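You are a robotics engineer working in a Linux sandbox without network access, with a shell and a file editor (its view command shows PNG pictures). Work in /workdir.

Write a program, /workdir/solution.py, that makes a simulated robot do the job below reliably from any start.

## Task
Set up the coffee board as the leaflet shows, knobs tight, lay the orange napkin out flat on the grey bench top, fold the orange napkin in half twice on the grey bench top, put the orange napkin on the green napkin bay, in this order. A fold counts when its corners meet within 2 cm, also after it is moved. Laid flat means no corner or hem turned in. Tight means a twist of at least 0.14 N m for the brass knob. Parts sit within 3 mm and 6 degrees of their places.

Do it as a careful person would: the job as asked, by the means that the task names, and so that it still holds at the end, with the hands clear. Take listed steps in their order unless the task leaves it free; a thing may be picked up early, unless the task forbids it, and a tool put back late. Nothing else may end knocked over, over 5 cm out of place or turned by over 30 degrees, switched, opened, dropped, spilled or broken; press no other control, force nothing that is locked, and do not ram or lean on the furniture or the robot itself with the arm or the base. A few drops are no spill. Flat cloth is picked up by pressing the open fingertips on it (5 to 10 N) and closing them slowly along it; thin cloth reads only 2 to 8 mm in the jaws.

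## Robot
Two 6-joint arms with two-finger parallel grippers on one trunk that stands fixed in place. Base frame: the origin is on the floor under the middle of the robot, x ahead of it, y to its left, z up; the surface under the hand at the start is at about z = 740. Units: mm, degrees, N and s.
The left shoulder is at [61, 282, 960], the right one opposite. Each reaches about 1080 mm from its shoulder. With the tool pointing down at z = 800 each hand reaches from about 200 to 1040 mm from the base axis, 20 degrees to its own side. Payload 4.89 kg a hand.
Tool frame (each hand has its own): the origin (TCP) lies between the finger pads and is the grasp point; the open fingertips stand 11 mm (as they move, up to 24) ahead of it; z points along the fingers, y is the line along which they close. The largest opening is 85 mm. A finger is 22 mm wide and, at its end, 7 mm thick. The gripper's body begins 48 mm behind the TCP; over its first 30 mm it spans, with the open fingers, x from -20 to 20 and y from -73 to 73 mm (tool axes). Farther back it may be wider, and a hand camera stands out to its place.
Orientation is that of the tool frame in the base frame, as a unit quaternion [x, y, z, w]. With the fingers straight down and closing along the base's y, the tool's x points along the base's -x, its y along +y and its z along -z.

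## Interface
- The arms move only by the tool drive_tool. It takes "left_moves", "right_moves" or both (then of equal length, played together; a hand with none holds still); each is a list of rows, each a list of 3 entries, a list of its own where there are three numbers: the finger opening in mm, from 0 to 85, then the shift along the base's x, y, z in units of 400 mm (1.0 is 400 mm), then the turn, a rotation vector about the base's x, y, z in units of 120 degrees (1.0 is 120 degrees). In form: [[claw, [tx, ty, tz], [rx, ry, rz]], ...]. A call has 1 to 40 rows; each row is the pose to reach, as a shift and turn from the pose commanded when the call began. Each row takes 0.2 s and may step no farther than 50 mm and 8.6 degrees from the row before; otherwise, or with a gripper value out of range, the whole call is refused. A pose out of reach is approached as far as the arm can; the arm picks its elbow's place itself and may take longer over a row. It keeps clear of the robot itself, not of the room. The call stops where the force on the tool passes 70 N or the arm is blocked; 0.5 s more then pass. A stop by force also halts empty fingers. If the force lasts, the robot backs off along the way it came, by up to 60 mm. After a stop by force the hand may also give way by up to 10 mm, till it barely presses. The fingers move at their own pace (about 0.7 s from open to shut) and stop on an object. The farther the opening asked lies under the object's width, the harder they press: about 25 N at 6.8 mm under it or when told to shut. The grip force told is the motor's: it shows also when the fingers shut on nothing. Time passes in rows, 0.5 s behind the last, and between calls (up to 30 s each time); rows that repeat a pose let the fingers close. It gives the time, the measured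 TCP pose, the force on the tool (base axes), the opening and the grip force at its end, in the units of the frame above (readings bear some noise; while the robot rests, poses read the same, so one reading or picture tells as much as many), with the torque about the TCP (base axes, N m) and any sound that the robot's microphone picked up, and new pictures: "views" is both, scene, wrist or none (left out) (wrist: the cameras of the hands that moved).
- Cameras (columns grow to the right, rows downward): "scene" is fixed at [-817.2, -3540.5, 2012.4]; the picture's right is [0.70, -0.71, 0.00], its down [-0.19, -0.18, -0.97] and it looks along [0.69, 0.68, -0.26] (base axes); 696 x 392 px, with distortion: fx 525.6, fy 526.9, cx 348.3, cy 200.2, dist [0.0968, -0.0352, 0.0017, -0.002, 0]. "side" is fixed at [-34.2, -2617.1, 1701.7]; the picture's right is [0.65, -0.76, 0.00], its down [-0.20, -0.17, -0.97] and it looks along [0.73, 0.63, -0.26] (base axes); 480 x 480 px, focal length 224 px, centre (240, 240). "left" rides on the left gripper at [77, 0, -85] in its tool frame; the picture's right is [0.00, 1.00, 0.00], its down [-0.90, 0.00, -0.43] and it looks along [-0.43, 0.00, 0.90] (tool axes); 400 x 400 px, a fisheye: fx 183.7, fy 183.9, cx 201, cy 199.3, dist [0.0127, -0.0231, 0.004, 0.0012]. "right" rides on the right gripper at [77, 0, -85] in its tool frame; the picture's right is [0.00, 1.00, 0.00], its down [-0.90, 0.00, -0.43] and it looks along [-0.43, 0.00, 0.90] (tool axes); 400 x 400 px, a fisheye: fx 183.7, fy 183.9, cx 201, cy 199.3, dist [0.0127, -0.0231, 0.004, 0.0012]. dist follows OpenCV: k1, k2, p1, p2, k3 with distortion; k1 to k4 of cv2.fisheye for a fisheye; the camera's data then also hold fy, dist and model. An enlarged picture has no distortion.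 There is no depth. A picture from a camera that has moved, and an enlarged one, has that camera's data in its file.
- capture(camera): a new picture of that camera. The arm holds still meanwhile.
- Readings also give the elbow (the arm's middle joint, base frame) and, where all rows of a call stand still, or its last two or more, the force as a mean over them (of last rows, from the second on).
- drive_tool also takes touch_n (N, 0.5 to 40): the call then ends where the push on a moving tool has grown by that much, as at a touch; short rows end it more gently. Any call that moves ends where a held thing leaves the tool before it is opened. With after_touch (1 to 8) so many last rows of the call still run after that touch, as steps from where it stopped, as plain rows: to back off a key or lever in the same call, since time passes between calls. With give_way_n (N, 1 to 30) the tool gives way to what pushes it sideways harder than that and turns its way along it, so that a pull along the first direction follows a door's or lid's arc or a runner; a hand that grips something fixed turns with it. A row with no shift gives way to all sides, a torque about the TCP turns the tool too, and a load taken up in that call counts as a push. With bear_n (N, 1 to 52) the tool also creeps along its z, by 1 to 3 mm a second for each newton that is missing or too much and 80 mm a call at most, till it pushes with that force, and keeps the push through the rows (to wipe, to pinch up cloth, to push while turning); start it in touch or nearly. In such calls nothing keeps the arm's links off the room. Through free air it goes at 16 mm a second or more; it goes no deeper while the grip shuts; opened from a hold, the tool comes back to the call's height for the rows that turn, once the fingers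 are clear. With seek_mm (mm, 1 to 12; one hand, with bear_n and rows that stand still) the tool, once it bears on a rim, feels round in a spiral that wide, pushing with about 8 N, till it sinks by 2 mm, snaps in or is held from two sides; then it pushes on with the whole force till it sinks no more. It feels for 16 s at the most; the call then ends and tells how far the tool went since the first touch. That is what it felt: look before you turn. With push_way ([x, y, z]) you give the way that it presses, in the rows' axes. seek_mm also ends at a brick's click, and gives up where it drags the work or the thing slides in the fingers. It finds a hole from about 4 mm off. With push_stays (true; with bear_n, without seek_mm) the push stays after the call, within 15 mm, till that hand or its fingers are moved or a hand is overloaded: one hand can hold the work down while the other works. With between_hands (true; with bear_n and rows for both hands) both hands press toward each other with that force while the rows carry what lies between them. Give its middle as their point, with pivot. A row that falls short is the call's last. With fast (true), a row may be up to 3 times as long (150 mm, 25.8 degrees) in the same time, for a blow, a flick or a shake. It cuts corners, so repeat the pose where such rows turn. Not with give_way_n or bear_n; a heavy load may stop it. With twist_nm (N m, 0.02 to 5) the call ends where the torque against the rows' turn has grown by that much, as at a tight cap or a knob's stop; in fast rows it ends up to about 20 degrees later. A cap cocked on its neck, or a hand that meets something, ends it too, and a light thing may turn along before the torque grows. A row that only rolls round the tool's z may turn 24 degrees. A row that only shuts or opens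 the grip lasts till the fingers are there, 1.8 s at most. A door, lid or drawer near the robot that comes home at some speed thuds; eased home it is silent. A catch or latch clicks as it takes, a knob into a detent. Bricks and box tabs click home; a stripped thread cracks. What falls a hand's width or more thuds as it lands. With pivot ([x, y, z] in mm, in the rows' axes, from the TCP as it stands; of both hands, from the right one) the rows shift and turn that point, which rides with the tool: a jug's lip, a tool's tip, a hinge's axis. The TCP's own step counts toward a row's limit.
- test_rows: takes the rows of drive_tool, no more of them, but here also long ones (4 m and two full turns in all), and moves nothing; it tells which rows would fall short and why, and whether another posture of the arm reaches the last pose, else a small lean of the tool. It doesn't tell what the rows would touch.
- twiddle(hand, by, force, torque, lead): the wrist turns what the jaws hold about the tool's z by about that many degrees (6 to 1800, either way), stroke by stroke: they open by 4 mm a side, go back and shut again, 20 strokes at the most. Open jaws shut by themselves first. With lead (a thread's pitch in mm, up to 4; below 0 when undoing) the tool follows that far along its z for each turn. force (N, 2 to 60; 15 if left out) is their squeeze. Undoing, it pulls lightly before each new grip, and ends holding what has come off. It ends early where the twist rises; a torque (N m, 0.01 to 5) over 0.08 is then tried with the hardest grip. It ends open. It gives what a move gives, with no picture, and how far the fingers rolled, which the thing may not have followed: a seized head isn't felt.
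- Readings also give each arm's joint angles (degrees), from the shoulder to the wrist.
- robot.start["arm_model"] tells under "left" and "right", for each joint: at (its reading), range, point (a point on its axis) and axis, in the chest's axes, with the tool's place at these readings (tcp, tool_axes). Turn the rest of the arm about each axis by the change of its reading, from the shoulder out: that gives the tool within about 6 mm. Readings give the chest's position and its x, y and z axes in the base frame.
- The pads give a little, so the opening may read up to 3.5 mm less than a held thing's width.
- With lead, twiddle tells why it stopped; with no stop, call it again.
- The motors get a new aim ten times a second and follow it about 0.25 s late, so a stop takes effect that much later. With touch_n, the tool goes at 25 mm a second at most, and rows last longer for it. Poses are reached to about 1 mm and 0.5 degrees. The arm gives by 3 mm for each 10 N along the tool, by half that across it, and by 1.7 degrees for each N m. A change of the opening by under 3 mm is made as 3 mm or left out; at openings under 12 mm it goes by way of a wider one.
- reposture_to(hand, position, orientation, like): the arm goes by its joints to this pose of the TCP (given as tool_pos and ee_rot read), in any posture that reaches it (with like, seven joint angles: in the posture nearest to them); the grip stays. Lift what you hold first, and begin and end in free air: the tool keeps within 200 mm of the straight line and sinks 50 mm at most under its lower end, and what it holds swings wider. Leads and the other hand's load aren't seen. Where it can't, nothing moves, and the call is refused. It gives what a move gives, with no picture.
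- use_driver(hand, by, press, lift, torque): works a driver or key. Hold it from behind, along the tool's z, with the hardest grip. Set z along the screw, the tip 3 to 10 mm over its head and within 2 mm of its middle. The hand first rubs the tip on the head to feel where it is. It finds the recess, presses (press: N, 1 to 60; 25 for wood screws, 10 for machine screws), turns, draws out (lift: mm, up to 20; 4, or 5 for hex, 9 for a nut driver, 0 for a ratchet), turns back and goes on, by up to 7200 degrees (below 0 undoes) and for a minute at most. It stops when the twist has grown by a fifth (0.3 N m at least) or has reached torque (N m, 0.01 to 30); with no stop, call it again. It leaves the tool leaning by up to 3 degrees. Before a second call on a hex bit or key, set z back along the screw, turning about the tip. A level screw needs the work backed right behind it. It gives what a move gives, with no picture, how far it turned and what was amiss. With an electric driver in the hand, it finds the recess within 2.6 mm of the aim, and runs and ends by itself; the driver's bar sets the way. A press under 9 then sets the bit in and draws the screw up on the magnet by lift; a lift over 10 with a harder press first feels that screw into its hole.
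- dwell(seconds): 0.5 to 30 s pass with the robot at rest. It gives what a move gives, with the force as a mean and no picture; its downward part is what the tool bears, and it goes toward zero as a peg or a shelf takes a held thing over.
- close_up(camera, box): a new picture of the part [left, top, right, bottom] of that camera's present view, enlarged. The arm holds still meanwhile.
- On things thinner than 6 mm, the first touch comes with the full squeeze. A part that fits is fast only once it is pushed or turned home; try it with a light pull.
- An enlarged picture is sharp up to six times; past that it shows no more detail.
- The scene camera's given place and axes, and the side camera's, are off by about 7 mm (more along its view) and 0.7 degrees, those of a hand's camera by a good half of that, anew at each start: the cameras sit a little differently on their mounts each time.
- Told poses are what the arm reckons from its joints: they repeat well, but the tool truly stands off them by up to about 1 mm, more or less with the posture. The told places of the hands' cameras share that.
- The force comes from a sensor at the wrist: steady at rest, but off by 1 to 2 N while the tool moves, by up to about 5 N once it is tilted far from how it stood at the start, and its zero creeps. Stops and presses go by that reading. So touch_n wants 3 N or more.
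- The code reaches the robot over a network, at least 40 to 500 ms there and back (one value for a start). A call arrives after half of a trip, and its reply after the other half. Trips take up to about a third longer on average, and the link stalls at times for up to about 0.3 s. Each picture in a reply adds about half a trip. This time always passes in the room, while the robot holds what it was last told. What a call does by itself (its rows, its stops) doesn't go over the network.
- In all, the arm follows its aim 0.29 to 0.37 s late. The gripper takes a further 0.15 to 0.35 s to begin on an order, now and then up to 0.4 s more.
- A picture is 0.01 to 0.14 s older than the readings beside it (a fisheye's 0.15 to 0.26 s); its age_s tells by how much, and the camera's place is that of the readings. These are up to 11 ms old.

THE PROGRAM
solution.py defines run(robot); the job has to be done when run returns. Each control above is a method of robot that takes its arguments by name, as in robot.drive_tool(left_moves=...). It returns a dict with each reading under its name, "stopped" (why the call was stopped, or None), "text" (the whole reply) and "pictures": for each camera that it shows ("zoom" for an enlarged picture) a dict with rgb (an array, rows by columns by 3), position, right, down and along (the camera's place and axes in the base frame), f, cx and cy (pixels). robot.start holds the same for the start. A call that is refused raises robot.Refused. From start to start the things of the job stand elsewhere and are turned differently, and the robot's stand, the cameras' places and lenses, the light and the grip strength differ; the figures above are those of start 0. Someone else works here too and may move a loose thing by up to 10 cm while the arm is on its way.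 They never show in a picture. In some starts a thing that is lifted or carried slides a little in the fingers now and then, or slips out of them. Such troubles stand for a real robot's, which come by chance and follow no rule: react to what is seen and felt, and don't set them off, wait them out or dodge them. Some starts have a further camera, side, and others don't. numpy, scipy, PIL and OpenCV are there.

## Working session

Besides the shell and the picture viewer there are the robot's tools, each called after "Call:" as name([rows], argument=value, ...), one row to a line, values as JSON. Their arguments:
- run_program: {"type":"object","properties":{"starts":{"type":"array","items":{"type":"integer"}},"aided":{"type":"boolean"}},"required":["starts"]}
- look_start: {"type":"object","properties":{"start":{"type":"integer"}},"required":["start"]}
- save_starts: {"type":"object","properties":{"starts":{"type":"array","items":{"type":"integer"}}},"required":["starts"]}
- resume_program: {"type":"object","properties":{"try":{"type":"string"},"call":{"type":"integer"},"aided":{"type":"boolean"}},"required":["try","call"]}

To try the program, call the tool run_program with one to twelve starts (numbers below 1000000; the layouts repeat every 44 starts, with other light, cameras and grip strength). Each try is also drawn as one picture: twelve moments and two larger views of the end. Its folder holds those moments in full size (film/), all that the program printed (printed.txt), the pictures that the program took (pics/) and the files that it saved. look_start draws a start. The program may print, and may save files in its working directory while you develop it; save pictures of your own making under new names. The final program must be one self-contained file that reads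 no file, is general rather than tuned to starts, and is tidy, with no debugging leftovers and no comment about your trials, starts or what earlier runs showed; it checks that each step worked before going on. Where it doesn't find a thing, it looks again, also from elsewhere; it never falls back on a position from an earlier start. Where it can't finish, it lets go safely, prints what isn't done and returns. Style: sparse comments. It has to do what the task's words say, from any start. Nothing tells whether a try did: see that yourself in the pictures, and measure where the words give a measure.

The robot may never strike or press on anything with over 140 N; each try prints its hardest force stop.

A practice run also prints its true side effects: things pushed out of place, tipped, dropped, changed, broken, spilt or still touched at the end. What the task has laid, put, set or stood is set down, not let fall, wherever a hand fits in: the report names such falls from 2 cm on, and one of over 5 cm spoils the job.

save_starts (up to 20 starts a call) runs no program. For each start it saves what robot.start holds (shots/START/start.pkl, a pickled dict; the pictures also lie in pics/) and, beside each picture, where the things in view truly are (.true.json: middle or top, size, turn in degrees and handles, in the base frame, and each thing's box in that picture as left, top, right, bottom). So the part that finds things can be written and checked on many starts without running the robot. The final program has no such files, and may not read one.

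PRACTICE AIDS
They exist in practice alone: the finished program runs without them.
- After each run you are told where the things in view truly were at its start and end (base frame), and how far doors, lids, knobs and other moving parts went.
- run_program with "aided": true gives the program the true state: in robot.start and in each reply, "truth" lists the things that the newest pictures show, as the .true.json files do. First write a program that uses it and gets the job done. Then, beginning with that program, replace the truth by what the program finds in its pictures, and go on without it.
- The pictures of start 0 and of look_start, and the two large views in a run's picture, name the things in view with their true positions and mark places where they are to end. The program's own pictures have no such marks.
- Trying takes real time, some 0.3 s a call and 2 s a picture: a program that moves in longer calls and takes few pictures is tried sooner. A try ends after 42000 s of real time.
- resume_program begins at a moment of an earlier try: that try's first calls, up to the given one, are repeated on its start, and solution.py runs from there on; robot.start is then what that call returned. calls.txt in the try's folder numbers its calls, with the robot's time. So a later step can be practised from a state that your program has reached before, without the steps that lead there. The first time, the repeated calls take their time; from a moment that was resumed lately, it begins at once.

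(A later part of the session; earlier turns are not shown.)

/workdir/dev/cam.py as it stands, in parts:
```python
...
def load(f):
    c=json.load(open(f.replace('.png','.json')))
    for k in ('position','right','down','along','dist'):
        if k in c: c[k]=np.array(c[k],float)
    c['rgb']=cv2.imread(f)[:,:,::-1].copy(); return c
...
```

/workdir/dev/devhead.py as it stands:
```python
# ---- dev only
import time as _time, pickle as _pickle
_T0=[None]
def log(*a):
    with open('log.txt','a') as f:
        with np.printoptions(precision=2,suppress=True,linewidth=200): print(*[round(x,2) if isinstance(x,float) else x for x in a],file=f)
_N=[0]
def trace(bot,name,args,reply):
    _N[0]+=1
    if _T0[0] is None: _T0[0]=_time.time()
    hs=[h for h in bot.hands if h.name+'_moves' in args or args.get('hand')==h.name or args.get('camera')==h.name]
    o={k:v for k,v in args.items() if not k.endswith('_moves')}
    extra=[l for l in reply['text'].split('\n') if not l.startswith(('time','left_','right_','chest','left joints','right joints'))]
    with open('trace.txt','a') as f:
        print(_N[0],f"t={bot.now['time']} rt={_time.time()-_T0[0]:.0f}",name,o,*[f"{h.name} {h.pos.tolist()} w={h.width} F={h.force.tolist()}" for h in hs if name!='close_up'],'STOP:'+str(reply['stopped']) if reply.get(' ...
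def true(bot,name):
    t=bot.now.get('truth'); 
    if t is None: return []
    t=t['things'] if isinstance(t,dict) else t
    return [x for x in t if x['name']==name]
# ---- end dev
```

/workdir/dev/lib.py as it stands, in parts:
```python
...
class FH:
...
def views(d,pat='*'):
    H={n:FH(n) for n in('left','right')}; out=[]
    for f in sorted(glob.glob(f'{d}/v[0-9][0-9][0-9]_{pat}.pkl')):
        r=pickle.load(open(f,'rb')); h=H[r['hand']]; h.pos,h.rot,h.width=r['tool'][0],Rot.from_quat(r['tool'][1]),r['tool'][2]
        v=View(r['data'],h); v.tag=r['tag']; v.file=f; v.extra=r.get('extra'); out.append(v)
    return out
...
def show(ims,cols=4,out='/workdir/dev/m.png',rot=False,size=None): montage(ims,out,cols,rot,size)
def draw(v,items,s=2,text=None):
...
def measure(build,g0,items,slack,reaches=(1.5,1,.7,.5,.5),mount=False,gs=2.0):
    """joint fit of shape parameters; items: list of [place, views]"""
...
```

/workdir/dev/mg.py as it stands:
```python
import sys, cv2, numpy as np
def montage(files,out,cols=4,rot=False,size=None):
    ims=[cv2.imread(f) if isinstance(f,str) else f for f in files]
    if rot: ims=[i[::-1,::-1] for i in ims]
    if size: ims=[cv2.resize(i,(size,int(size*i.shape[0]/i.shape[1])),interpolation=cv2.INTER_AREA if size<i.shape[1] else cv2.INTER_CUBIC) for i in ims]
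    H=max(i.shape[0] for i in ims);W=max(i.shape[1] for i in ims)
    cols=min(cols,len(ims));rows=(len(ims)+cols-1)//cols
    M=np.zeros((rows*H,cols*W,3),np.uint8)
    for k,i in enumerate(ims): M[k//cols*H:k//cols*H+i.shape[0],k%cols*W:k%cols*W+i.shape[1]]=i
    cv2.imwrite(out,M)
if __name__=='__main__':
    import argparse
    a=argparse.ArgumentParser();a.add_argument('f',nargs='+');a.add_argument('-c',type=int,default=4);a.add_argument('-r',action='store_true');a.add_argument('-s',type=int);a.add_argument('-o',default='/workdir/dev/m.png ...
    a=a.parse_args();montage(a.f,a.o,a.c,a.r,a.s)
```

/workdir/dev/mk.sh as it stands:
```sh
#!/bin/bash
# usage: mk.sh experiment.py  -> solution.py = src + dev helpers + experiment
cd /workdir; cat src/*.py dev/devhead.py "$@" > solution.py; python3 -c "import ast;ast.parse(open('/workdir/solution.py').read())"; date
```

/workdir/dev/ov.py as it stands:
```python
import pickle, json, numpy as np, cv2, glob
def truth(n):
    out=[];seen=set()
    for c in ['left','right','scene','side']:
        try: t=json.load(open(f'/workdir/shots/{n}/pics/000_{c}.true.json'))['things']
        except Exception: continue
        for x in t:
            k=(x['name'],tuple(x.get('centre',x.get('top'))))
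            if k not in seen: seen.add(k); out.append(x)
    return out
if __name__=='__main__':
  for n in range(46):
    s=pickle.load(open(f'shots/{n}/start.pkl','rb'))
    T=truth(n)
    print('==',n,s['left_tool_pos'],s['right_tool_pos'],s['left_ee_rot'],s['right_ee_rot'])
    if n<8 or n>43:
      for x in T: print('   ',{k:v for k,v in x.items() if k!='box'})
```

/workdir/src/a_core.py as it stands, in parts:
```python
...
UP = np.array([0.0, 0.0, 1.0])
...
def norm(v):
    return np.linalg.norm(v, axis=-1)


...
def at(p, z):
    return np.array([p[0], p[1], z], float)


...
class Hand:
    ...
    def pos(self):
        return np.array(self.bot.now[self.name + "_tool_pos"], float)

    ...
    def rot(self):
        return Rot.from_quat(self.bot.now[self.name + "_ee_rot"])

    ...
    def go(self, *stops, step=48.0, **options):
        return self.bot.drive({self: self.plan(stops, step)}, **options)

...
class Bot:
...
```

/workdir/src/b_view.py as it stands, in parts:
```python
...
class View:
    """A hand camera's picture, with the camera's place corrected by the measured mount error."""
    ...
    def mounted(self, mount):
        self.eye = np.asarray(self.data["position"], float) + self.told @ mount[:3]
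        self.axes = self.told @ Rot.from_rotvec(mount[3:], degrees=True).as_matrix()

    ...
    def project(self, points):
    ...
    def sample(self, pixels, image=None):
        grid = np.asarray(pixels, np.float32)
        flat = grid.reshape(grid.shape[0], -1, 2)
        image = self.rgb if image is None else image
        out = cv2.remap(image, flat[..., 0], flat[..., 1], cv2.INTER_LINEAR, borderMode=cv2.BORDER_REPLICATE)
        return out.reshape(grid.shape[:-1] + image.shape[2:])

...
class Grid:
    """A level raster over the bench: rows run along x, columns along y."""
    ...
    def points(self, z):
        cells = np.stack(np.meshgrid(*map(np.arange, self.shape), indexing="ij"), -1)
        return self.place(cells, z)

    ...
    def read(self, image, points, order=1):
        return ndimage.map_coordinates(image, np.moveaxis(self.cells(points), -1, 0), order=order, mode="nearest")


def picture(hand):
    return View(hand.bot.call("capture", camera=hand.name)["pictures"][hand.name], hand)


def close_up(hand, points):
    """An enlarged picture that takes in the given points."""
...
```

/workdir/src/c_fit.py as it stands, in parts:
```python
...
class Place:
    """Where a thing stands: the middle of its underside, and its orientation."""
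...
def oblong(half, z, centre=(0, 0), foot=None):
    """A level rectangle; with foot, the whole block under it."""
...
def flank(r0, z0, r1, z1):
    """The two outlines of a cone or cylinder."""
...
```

View /workdir/dev/m.png

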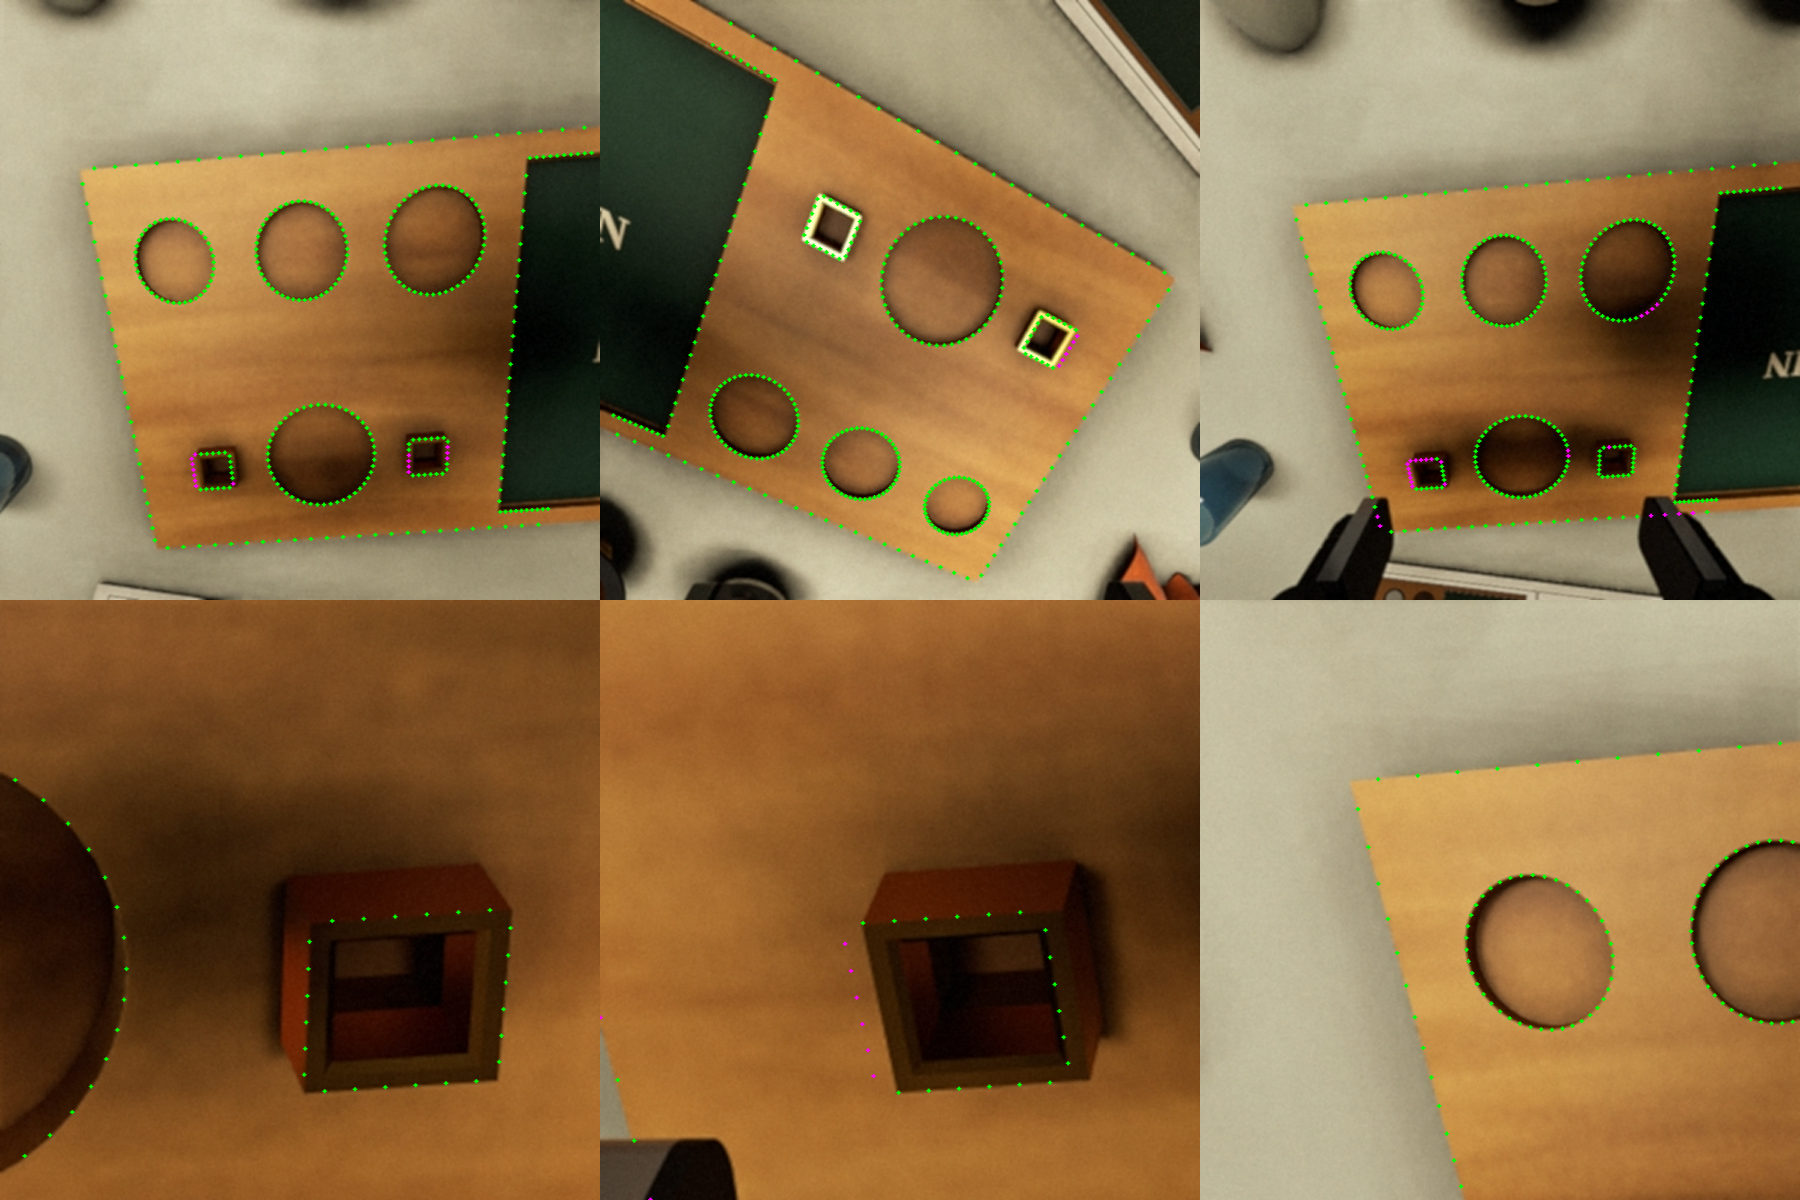

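```bash
cd /workdir && sed -i 's/def build(top=15.5,.*/def build(bu=-9,bv=90,mu=92.5,mv=48,mr=30,au=32,av=-58,ar=24,cu=96,cv=-58,cr=22,du=158,dv=-58,dr=19,s1=35,s2=150,sv=48,sh=10.4,top=16):\n    st=27/' dev/mb.py && python3 dev/mb.py && cat > dev/mp.py <<'EOF'
exec(open('/workdir/dev/lib.py').read())
import inspect
MO=pickle.load(open('dev/mounts.pkl','rb'))
def dripper(r=36.5,ri=33.5,h=62,fr=28,fz=16,fz0=12,c0=17,c1=36.3): return [rim(r,h),rim(ri,h),rim(fr,fz,wall=1),rim(fr,fz0,wall=1),flank(c0+(c1-c0)*.4,16+44*.4,c1,60)]
def filter_(r=38,ri=27,h=45,h0=42): return [rim(r,h),rim(ri,h),rim(r,h0,wall=1)]
def mug(r=29,ri=26,h=59.5,rb=29): return [rim(r,h),rim(ri,h),flank(rb,2,r,58),rim(rb,0,wall=1)]
def sugar(r=23,ri=20,h=39.5,rb=23): return [rim(r,h),rim(ri,h),flank(rb,2,r,38),rim(rb,0,wall=1)]
def milk(r=21,ri=18,h=54.5,rb=21): return [rim(r,h),rim(ri,h),flank(rb,2,r,53),rim(rb,0,wall=1)]
def glass(r=21,ri=18,h=61.5,rb=18): return [rim(r,h),rim(ri,h),flank(rb,2,r,60),rim(rb,0,wall=1)]
def lid(r=24,h=10,h0=6,k=7,kh=23): return [rim(r,h,wall=-1),rim(r,h0,wall=1),flank(k,12,k,22),rim(k,kh,wall=-1)]
def bridge(a=70,b=34,h=10,r=22,s=57.5,sr=4): return [*oblong((a,b),h),rim(r,h),rim(sr,h,(s,0)),rim(sr,h,(-s,0))]
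def post(a=7,h=108,r=3,t=128): return [*oblong((a,a),h,foot=30),flank(r,113,r,t)]
def knob(r=10.8,h=15,rb=10.8): return [rim(r,h,wall=-1),rim(rb,0,wall=1),flank(rb,1,r,13)]
NM={'coffee dripper':dripper,'mesh filter':filter_,'enamel mug':mug,'sugar pot':sugar,'milk pot':milk,'small water glass':glass,'sugar pot lid':lid,'stand bridge':bridge,'stand post':post,'brass knob':knob}
D={}
for n in (0,1,3,5):
    A=views(f'runs/011_start{n}')
    for v in A: v.hand.mount=MO[n,v.hand.name]; v.mounted(v.hand.mount)
    for t in json.load(open(f'runs/011_start{n}/truth.json')):
        if t['name'] in NM:
            V=[v for v in A if v.tag==t['name'].split()[-1] and norm(v.project(t['centre'])-200)<45]
            D.setdefault(t['name'],[]).append((n,t,V))
ims=[]
for name,f in NM.items():
    g0={k:p.default for k,p in inspect.signature(f).parameters.items()}
    sl=[2,2,0,0,0,2*(f in(bridge,post))]
    items=[[Place(at(t['centre'],t['foot_top_z'][0]),t['yaw']),V] for n,t,V in D[name] if V]
    g=measure(f,g0,items,sl,(2,1.5,1.2,1,.7,.5,.5)); print(name,g)
    print('    ',[np.round(it[0].pos[:2]-t['centre'][:2],1).tolist() for it,(n,t,V) in zip(items,[d for d in D[name] if d[2]])])
    ims+= [draw(v,[(f(**g),items[-1][0])],1) for v in (items[-1][1]*2)[:2]]
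show(ims,5,rot=True)
EOF
python3 dev/mp.py
```

```text
0 left [759.0, 265.0, 753.0] -93.0 [759.53 264.55 740.  ] -93.56 [-1.56 -2.72 -4.15 -0.24 -0.17 -0.02]
0 right [759.0, 265.0, 753.0] -93.0 [758.47 264.64 740.  ] -93.05 [-5.83  1.41  5.44 -0.15  0.04  0.43]
1 left [694.0, 332.0, 753.0] -86.0 [693.75 331.9  740.  ] -86.03 [-3.74 -0.94 -9.21  0.03  0.01  0.11]
1 right [694.0, 332.0, 753.0] -86.0 [693.02 332.3  740.  ] -85.89 [-2.52  3.53  3.29  0.29  0.97  0.13]
3 left [706.0, 348.0, 753.0] -92.0 [706.06 347.84 740.  ] -92.21 [-1.91  0.4  -3.04 -0.05 -0.19 -0.  ]
3 right [706.0, 348.0, 753.0] -92.0 [705.59 347.79 740.  ] -92.05 [-4.82  6.94  3.53  0.14 -0.42 -0.22]
5 left [752.0, 283.0, 753.0] -92.0 [751.9  283.28 740.  ] -91.45 [ 3.52  1.1  -3.43  0.17 -0.14 -0.24]
5 right [752.0, 283.0, 753.0] -92.0 [752.78 283.15 740.  ] -91.97 [-1.91  0.93  4.92 -0.03 -0.61  0.25]
{'bu': -9.11, 'bv': 89.97, 'mu': 92.55, 'mv': 47.95, 'mr': 29.92, 'au': 32.11, 'av': -58.01, 'ar': 23.97, 'cu': 96.04, 'cv': -57.99, 'cr': 22.03, 'du': 158.0, 'dv': -57.99, 'dr': 19.01, 's1': 35.07, 's2': 150.02, 'sv': 47.97, 'sh': 10.36, 'top': 15.85}
[759.97 264.53 740.  ] -93.83 [-1.19 -2.63 -3.96 -0.21 -0.29  0.22] [0.98 0.97 0.96 1.   0.93 0.2  0.13 0.68 0.53]
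[758.76 264.57 740.  ] -93.19 [-5.76  1.47  5.7  -0.12 -0.01  0.57] [0.97 0.97 0.99 1.   0.89 0.23 0.12 0.67 0.52]
[693.71 331.89 740.  ] -86.0 [-3.57 -1.03 -8.97  0.03 -0.01  0.06] [0.97 0.94 0.97 1.   0.95 0.22 0.13 0.66 0.53]
[693.27 332.25 740.  ] -86.02 [-2.12  3.91  3.49  0.37  0.87  0.22] [0.95 0.96 0.98 0.99 0.94 0.21 0.14 0.65 0.54]
[706.66 347.8  740.  ] -92.56 [-1.23  0.5  -2.93 -0.02 -0.38  0.28] [0.98 0.98 0.95 1.   0.9  0.2  0.13 0.59 0.53]
[705.2  347.92 740.  ] -91.89 [-4.99  7.13  3.75  0.19 -0.35 -0.38] [0.94 0.95 0.97 0.98 0.89 0.17 0.14 0.7  0.52]
[751.4  283.29 740.  ] -91.15 [ 3.57  1.32 -3.23  0.23 -0.08 -0.54] [0.94 0.96 0.96 1.   0.93 0.19 0.16 0.62 0.57]
[753.29 283.05 740.  ] -92.2 [-1.68  1.05  5.09  0.01 -0.7   0.45] [0.97 0.94 0.97 0.99 0.92 0.23 0.14 0.64 0.52]
coffee dripper {'r': 37.0, 'ri': 33.93, 'h': 61.85, 'fr': 28.93, 'fz': 15.78, 'fz0': 11.47, 'c0': 17.16, 'c1': 35.43}
     [[-0.8, -1.2], [-0.2, -0.6], [0.7, -0.5], [-0.3, 0.2]]
mesh filter {'r': 37.89, 'ri': 27.38, 'h': 44.7, 'h0': 41.81}
     [[-0.5, -1.5], [0.5, 0.2], [-0.2, -0.9], [0.1, 0.2]]
enamel mug {'r': 29.6, 'ri': 26.2, 'h': 59.62, 'rb': 28.87}
     [[0.5, -0.1], [1.2, -1.2], [1.0, -0.1], [1.1, 1.1]]
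sugar pot {'r': 22.99, 'ri': 19.91, 'h': 39.91, 'rb': 22.87}
     [[0.3, -0.7], [-0.3, 0.1], [-0.4, -0.6], [0.1, 0.5]]
milk pot {'r': 20.98, 'ri': 17.88, 'h': 54.98, 'rb': 20.91}
     [[-0.2, -1.3], [0.3, -0.5], [0.2, -0.2], [0.5, 0.7]]
small water glass {'r': 20.92, 'ri': 17.9, 'h': 62.38, 'rb': 17.79}
     [[-0.7, -1.1], [0.1, 0.2], [-0.0, -0.8], [-0.3, -0.1]]
sugar pot lid {'r': 23.87, 'h': 10.27, 'h0': 6.68, 'k': 7.01, 'kh': 22.68}
     [[-0.9, -1.6], [0.1, -0.4], [-0.2, -1.0], [0.2, 1.0]]
stand bridge {'a': 69.99, 'b': 33.81, 'h': 9.51, 'r': 23.23, 's': 57.62, 'sr': 3.79}
     [[-0.6, -0.1], [0.4, -0.3], [0.4, -0.3], [-0.2, 0.3]]
stand post {'a': 7.04, 'h': 109.14, 'r': 2.9, 't': 128.0}
     [[-0.4, 1.0], [0.7, 0.9], [1.0, 0.2], [0.3, -0.2], [0.1, 1.6], [1.2, 2.1], [1.7, 1.9], [0.8, -0.4]]
brass knob {'r': 10.52, 'h': 16.07, 'rb': 11.0}
     [[-0.7, 0.0], [-0.8, 0.1], [0.2, 0.5], [-0.1, -0.7], [0.2, -0.6], [0.2, -0.4], [0.4, 0.1], [0.7, 0.2]]
```

View /workdir/dev/m.png

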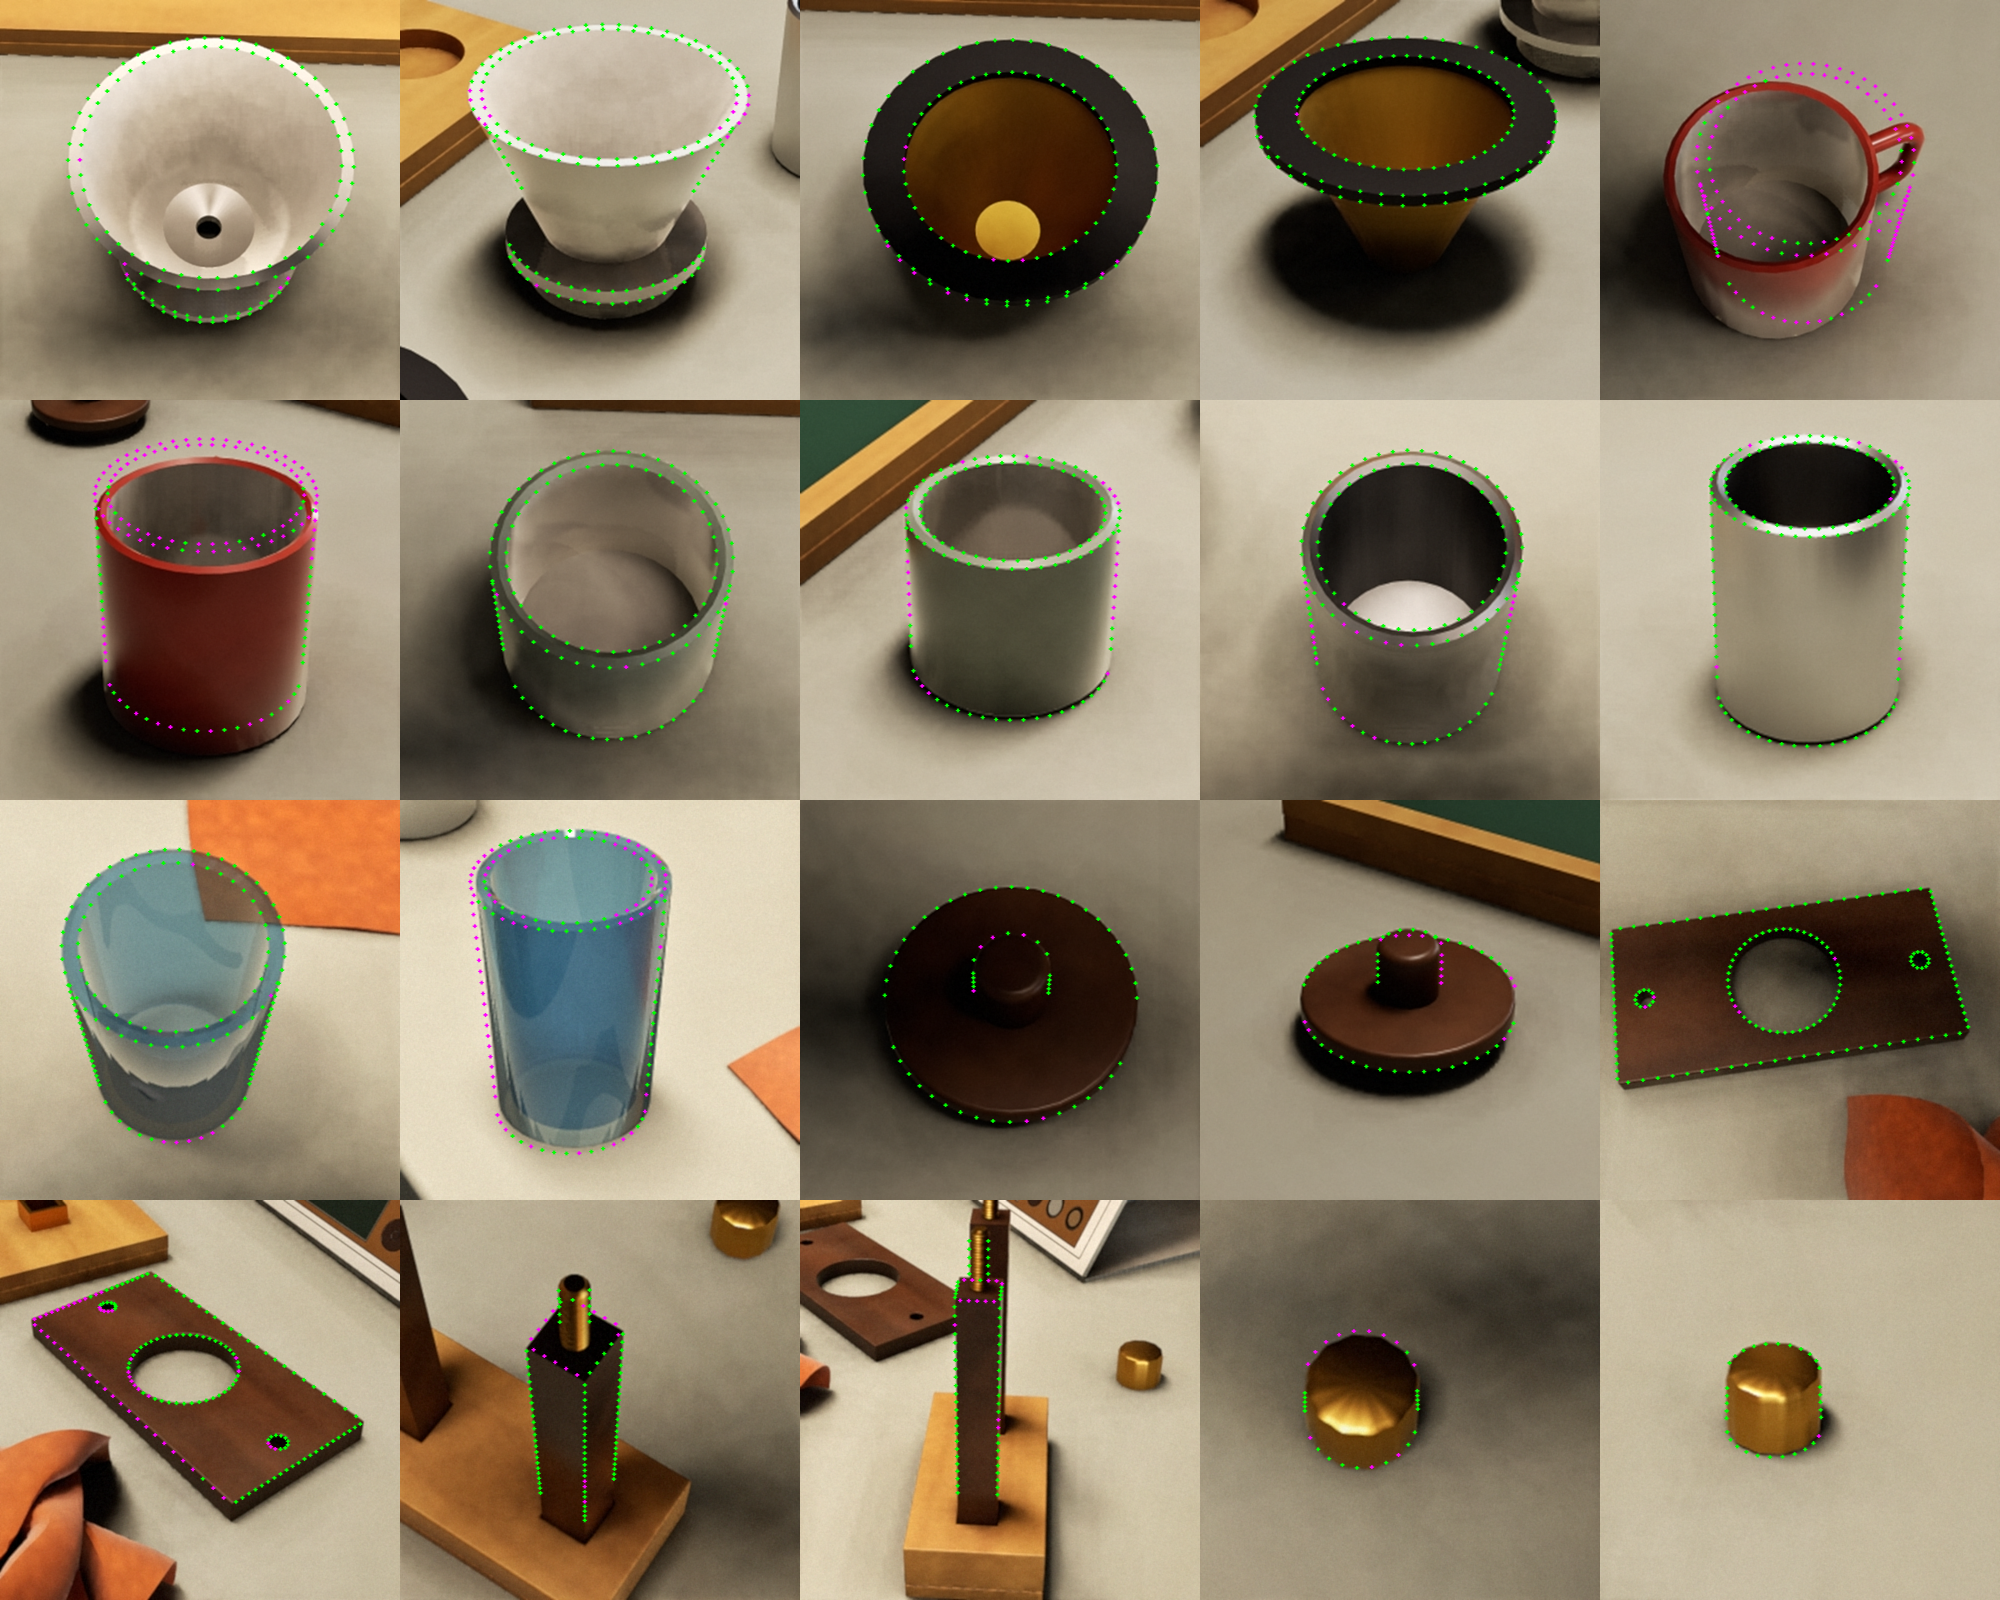

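```bash
cd /workdir
python3 - <<'EOF'
import sys; sys.path.insert(0,'dev')
from ov import truth
for n in range(46):
    T=truth(n); B=[t for t in T if t['name']=='coffee board'][0]; be=[t for t in T if t['name']=='grey bench top'][0]
    for t in T:
        if t['name']=='leaflet': print(n,'board',B['centre'][:2],B['yaw'],'bench',be['top'][:2],{k:v for k,v in t.items() if k not in('box','name')})
EOF
cat > dev/g2.py <<'EOF'
K=[0]
def keep(tag,v,extra=None):
    K[0]+=1
    _pickle.dump(dict(tag=tag,hand=v.hand.name,data={k:x for k,x in v.data.items()},tool=(v.tool[0],v.tool[1].as_quat(),v.tool[2]),extra=extra),open(f'v{K[0]:03d}_{tag}.pkl','wb'))
def run(robot):
    b=Bot(robot); L,R=b.hands
    P=np.array([620,260,930.])
    L.go((P,(0,0)))
    R.go(([620,-250,1010],(90,65)),(None,),(None,))
    log(R.pos,R.rot.as_quat())
    for yaw,op in((0,85),(90,85),(90,56),(90,30),(90,0),(-90,0),(45,0)):
        L.go((P,(yaw,0),op),(None,),(None,),(None,),(None,),(None,))
        keep('grip',close_up(R,[P+[x,0,z] for x in(-125,125) for z in(-35,215)]),(L.pos,L.rot.as_quat(),L.width))
    keep('wide',picture(R))
EOF
dev/mk.sh dev/g2.py
```

```text
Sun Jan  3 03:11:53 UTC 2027
```

Call:
run_program(starts=[5], aided=true)

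```text
start 5: the program ran to its end; ended at 36 s after 18 calls; force stops 0; side effects: none; picture: runs/012_start5/film.png
truly, at the start (base frame, mm): coffee board middle [752.0, 283.0, 753.0], turned -92.0 degrees; stand bridge middle [804.0, -8.0, 745.0], turned -81.0 degrees; coffee dripper middle [578.0, 182.0, 771.0], turned 33.0 degrees; stand post middle [787.0, -184.0, 811.0], turned -124.0 degrees; stand post middle [756.0, -230.0, 811.0], turned -124.0 degrees; mesh filter middle [574.0, 314.0, 762.0], turned -91.0 degrees; enamel mug middle [663.0, 652.0, 770.0], turned 26.0 degrees; sugar pot middle [598.0, 462.0, 760.0], turned -53.0 degrees; milk pot middle [542.0, 87.0, 767.0], turned -68.0 degrees; small water glass middle [515.0, -66.0, 771.0], turned 98.0 degrees; sugar pot lid middle [783.0, 535.0, 752.0], turned -90.0 degrees; brass knob middle [867.0, -286.0, 748.0], turned -103.0 degrees; brass knob middle [887.0, -158.0, 748.0], turned 85.0 degrees; orange napkin middle [662.0, -117.0, 757.0], its own corners [[757.0, -33.0, 741.0], [750.0, -96.0, 743.0], [578.0, -177.0, 741.0], [554.0, -74.0, 741.0]], 35% lying open; grey bench top top [830.0, 100.0, 740.0], turned -90.0 degrees; green napkin bay top [754.0, 381.0, 748.0], turned -92.0 degrees
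truly, at the end (base frame, mm): coffee board middle [752.0, 283.0, 753.0], turned -92.0 degrees; stand bridge middle [804.0, -8.0, 745.0], turned -81.0 degrees; coffee dripper middle [578.0, 182.0, 771.0], turned 33.0 degrees; stand post middle [787.0, -184.0, 811.0], turned -124.0 degrees; stand post middle [756.0, -230.0, 811.0], turned -124.0 degrees; mesh filter middle [574.0, 314.0, 762.0], turned -91.0 degrees; enamel mug middle [663.0, 652.0, 770.0], turned 26.0 degrees; sugar pot middle [598.0, 462.0, 760.0], turned -53.0 degrees; milk pot middle [542.0, 87.0, 767.0], turned -68.0 degrees; small water glass middle [515.0, -66.0, 771.0], turned 98.0 degrees; sugar pot lid middle [783.0, 535.0, 752.0], turned -90.0 degrees; brass knob middle [867.0, -286.0, 748.0], turned -103.0 degrees; brass knob middle [887.0, -158.0, 748.0], turned 85.0 degrees; orange napkin middle [662.0, -117.0, 757.0], its own corners [[757.0, -33.0, 741.0], [750.0, -96.0, 743.0], [578.0, -177.0, 741.0], [554.0, -74.0, 741.0]], 35% lying open; grey bench top top [830.0, 100.0, 740.0], turned -90.0 degrees; green napkin bay top [754.0, 381.0, 748.0], turned -92.0 degrees
```

```bash
cd /workdir && python3 - <<'EOF'
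exec(open('dev/lib.py').read())
MO=pickle.load(open('dev/mounts.pkl','rb'))
ims=[]
for v in views('runs/012_start5','grip')[:6]:
    v.mounted(MO[5,'right']); P=v.extra[0]
    a,b=np.meshgrid(np.arange(-130,130,.45),np.arange(220,-40,-.45))
    im=v.sample(v.project(P+a[...,None]*[1,0,0]+b[...,None]*UP))[:,:,::-1]
    im=(255*(im/255)**.5).astype(np.uint8).copy()
    for k in range(-120,130,20): cv2.line(im,(int((k+130)/.45),0),(int((k+130)/.45),600),(255,120,0) if k else (0,0,255)); cv2.putText(im,str(k),(int((k+130)/.45),570),0,.35,(0,255,255))
    for k in range(-20,220,20): cv2.line(im,(0,int((220-k)/.45)),(600,int((220-k)/.45)),(255,120,0) if k else (0,0,255)); cv2.putText(im,str(k),(2,int((220-k)/.45)),0,.35,(0,255,255))
    ims.append(im); print(v.eye,v.extra)
show(ims,3)
EOF
```

```text
[ 620.39 -353.92  975.88] (array([619.9, 259.8, 929.8]), array([0., 1., 0., 0.]), 85.3)
[ 620.49 -353.82  975.88] (array([619.8, 259.8, 929.9]), array([-0.71,  0.71,  0.  ,  0.  ]), 85.3)
[ 620.49 -353.82  975.88] (array([619.7, 260.9, 929.8]), array([-0.71,  0.71,  0.  ,  0.  ]), 56.5)
[ 620.49 -353.82  975.88] (array([621.2, 259.9, 930.9]), array([-0.71,  0.71,  0.  ,  0.  ]), 30.4)
[ 620.49 -353.82  975.88] (array([619.9, 259.6, 929.9]), array([-0.71,  0.71,  0.  ,  0.  ]), 0.0)
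[ 620.49 -353.82  975.88] (array([619.6, 260.4, 930.1]), array([ 0.7 ,  0.71, -0.  ,  0.  ]), 0.0)
```

View /workdir/dev/m.png

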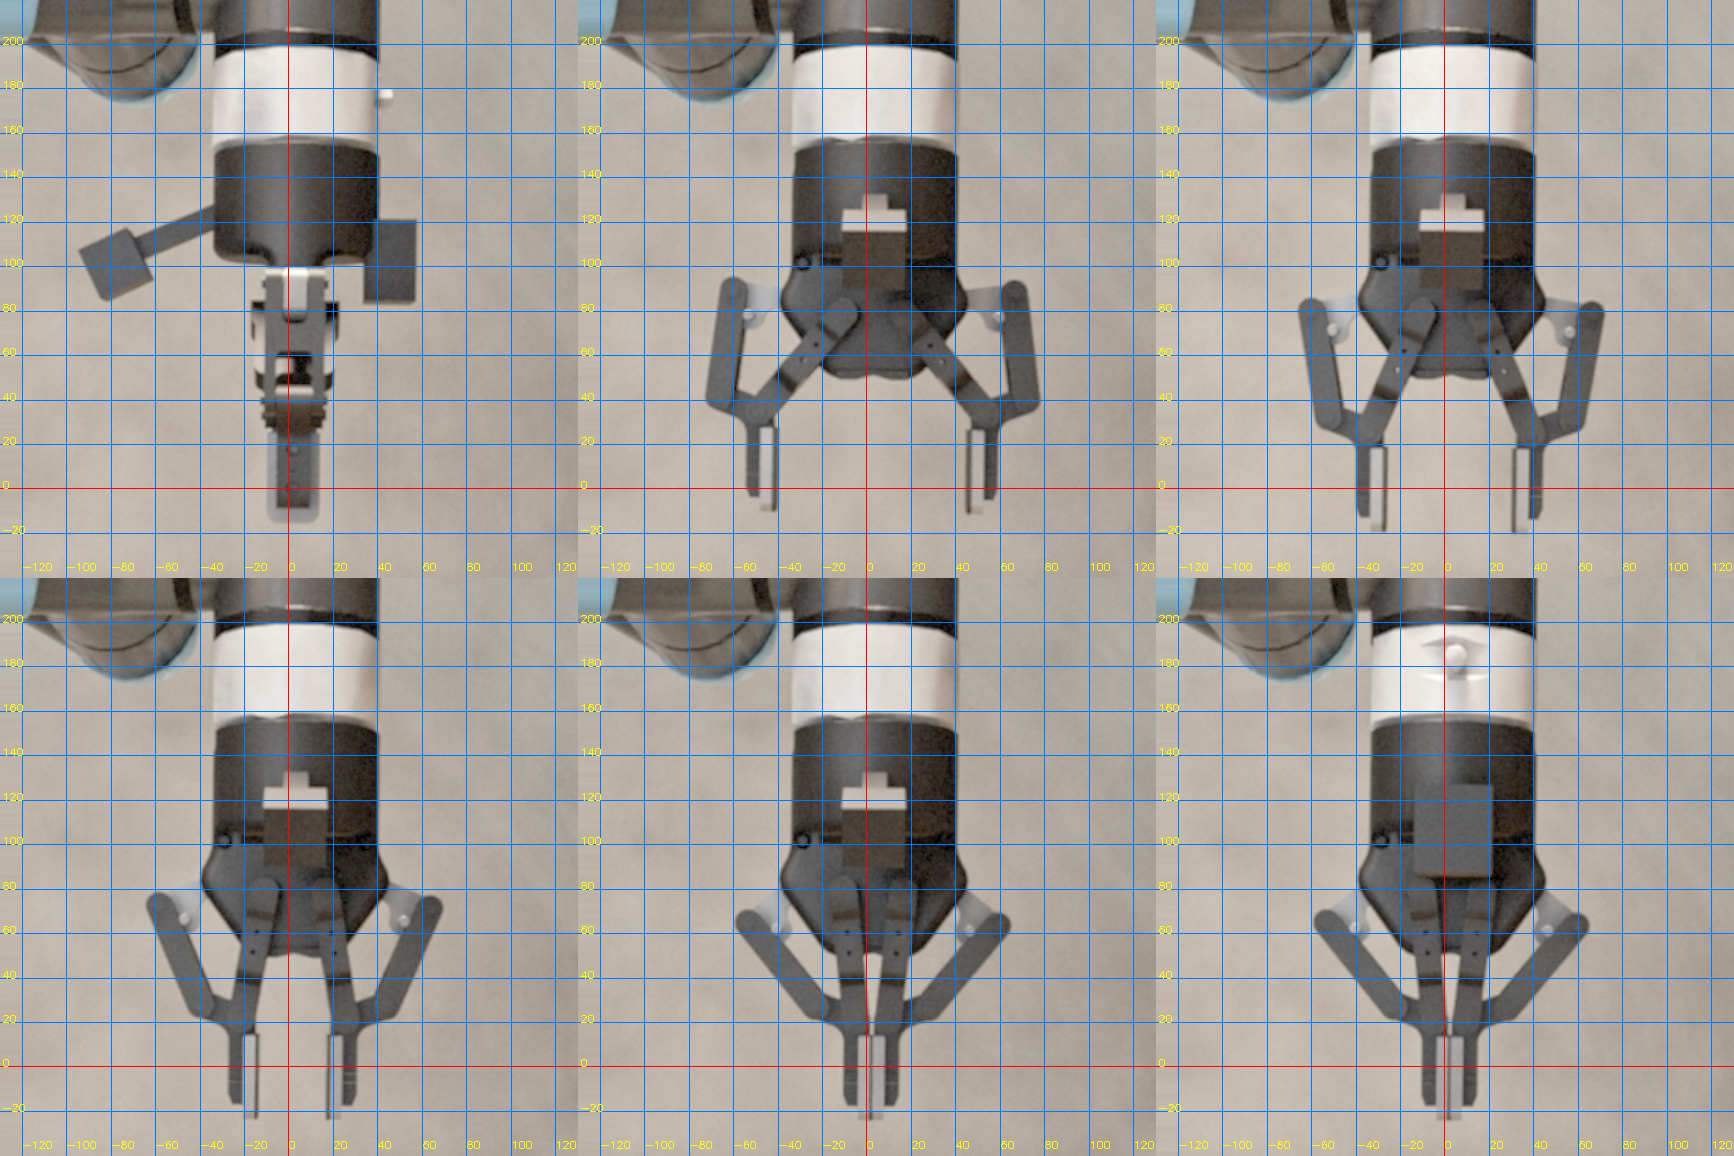

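```bash
cd /workdir
cat >> dev/lib.py <<'EOF'
from ov import truth
def startviews(n):
    s=pickle.load(open(f'/workdir/shots/{n}/start.pkl','rb')); out=[]
    for k in('left','right'):
        h=FH(k); h.pos,h.rot,h.width=np.array(s[k+'_tool_pos']),Rot.from_quat(s[k+'_ee_rot']),85.
        out.append(View(s['pictures'][k],h))
    return out
EOF
python3 - <<'EOF'
exec(open('dev/lib.py').read())
ims=[]
for n in (1,2,3,4,6,8,9,11,12,13,15,16):
    V=startviews(n); g=Grid((400,-480),(1250,850),2.2); P=g.points(740)
    A=[v.sample(v.project(P)) for v in V]; w=norm(P-V[0].eye)<norm(P-V[1].eye)
    im=np.where(w[...,None],A[0],A[1])[::-1,::-1,::-1].astype(np.uint8).copy(); cv2.putText(im,str(n),(5,25),0,.8,(0,255,255),2); ims.append(im)
show(ims,3)
EOF
```

```text
(no output)
```

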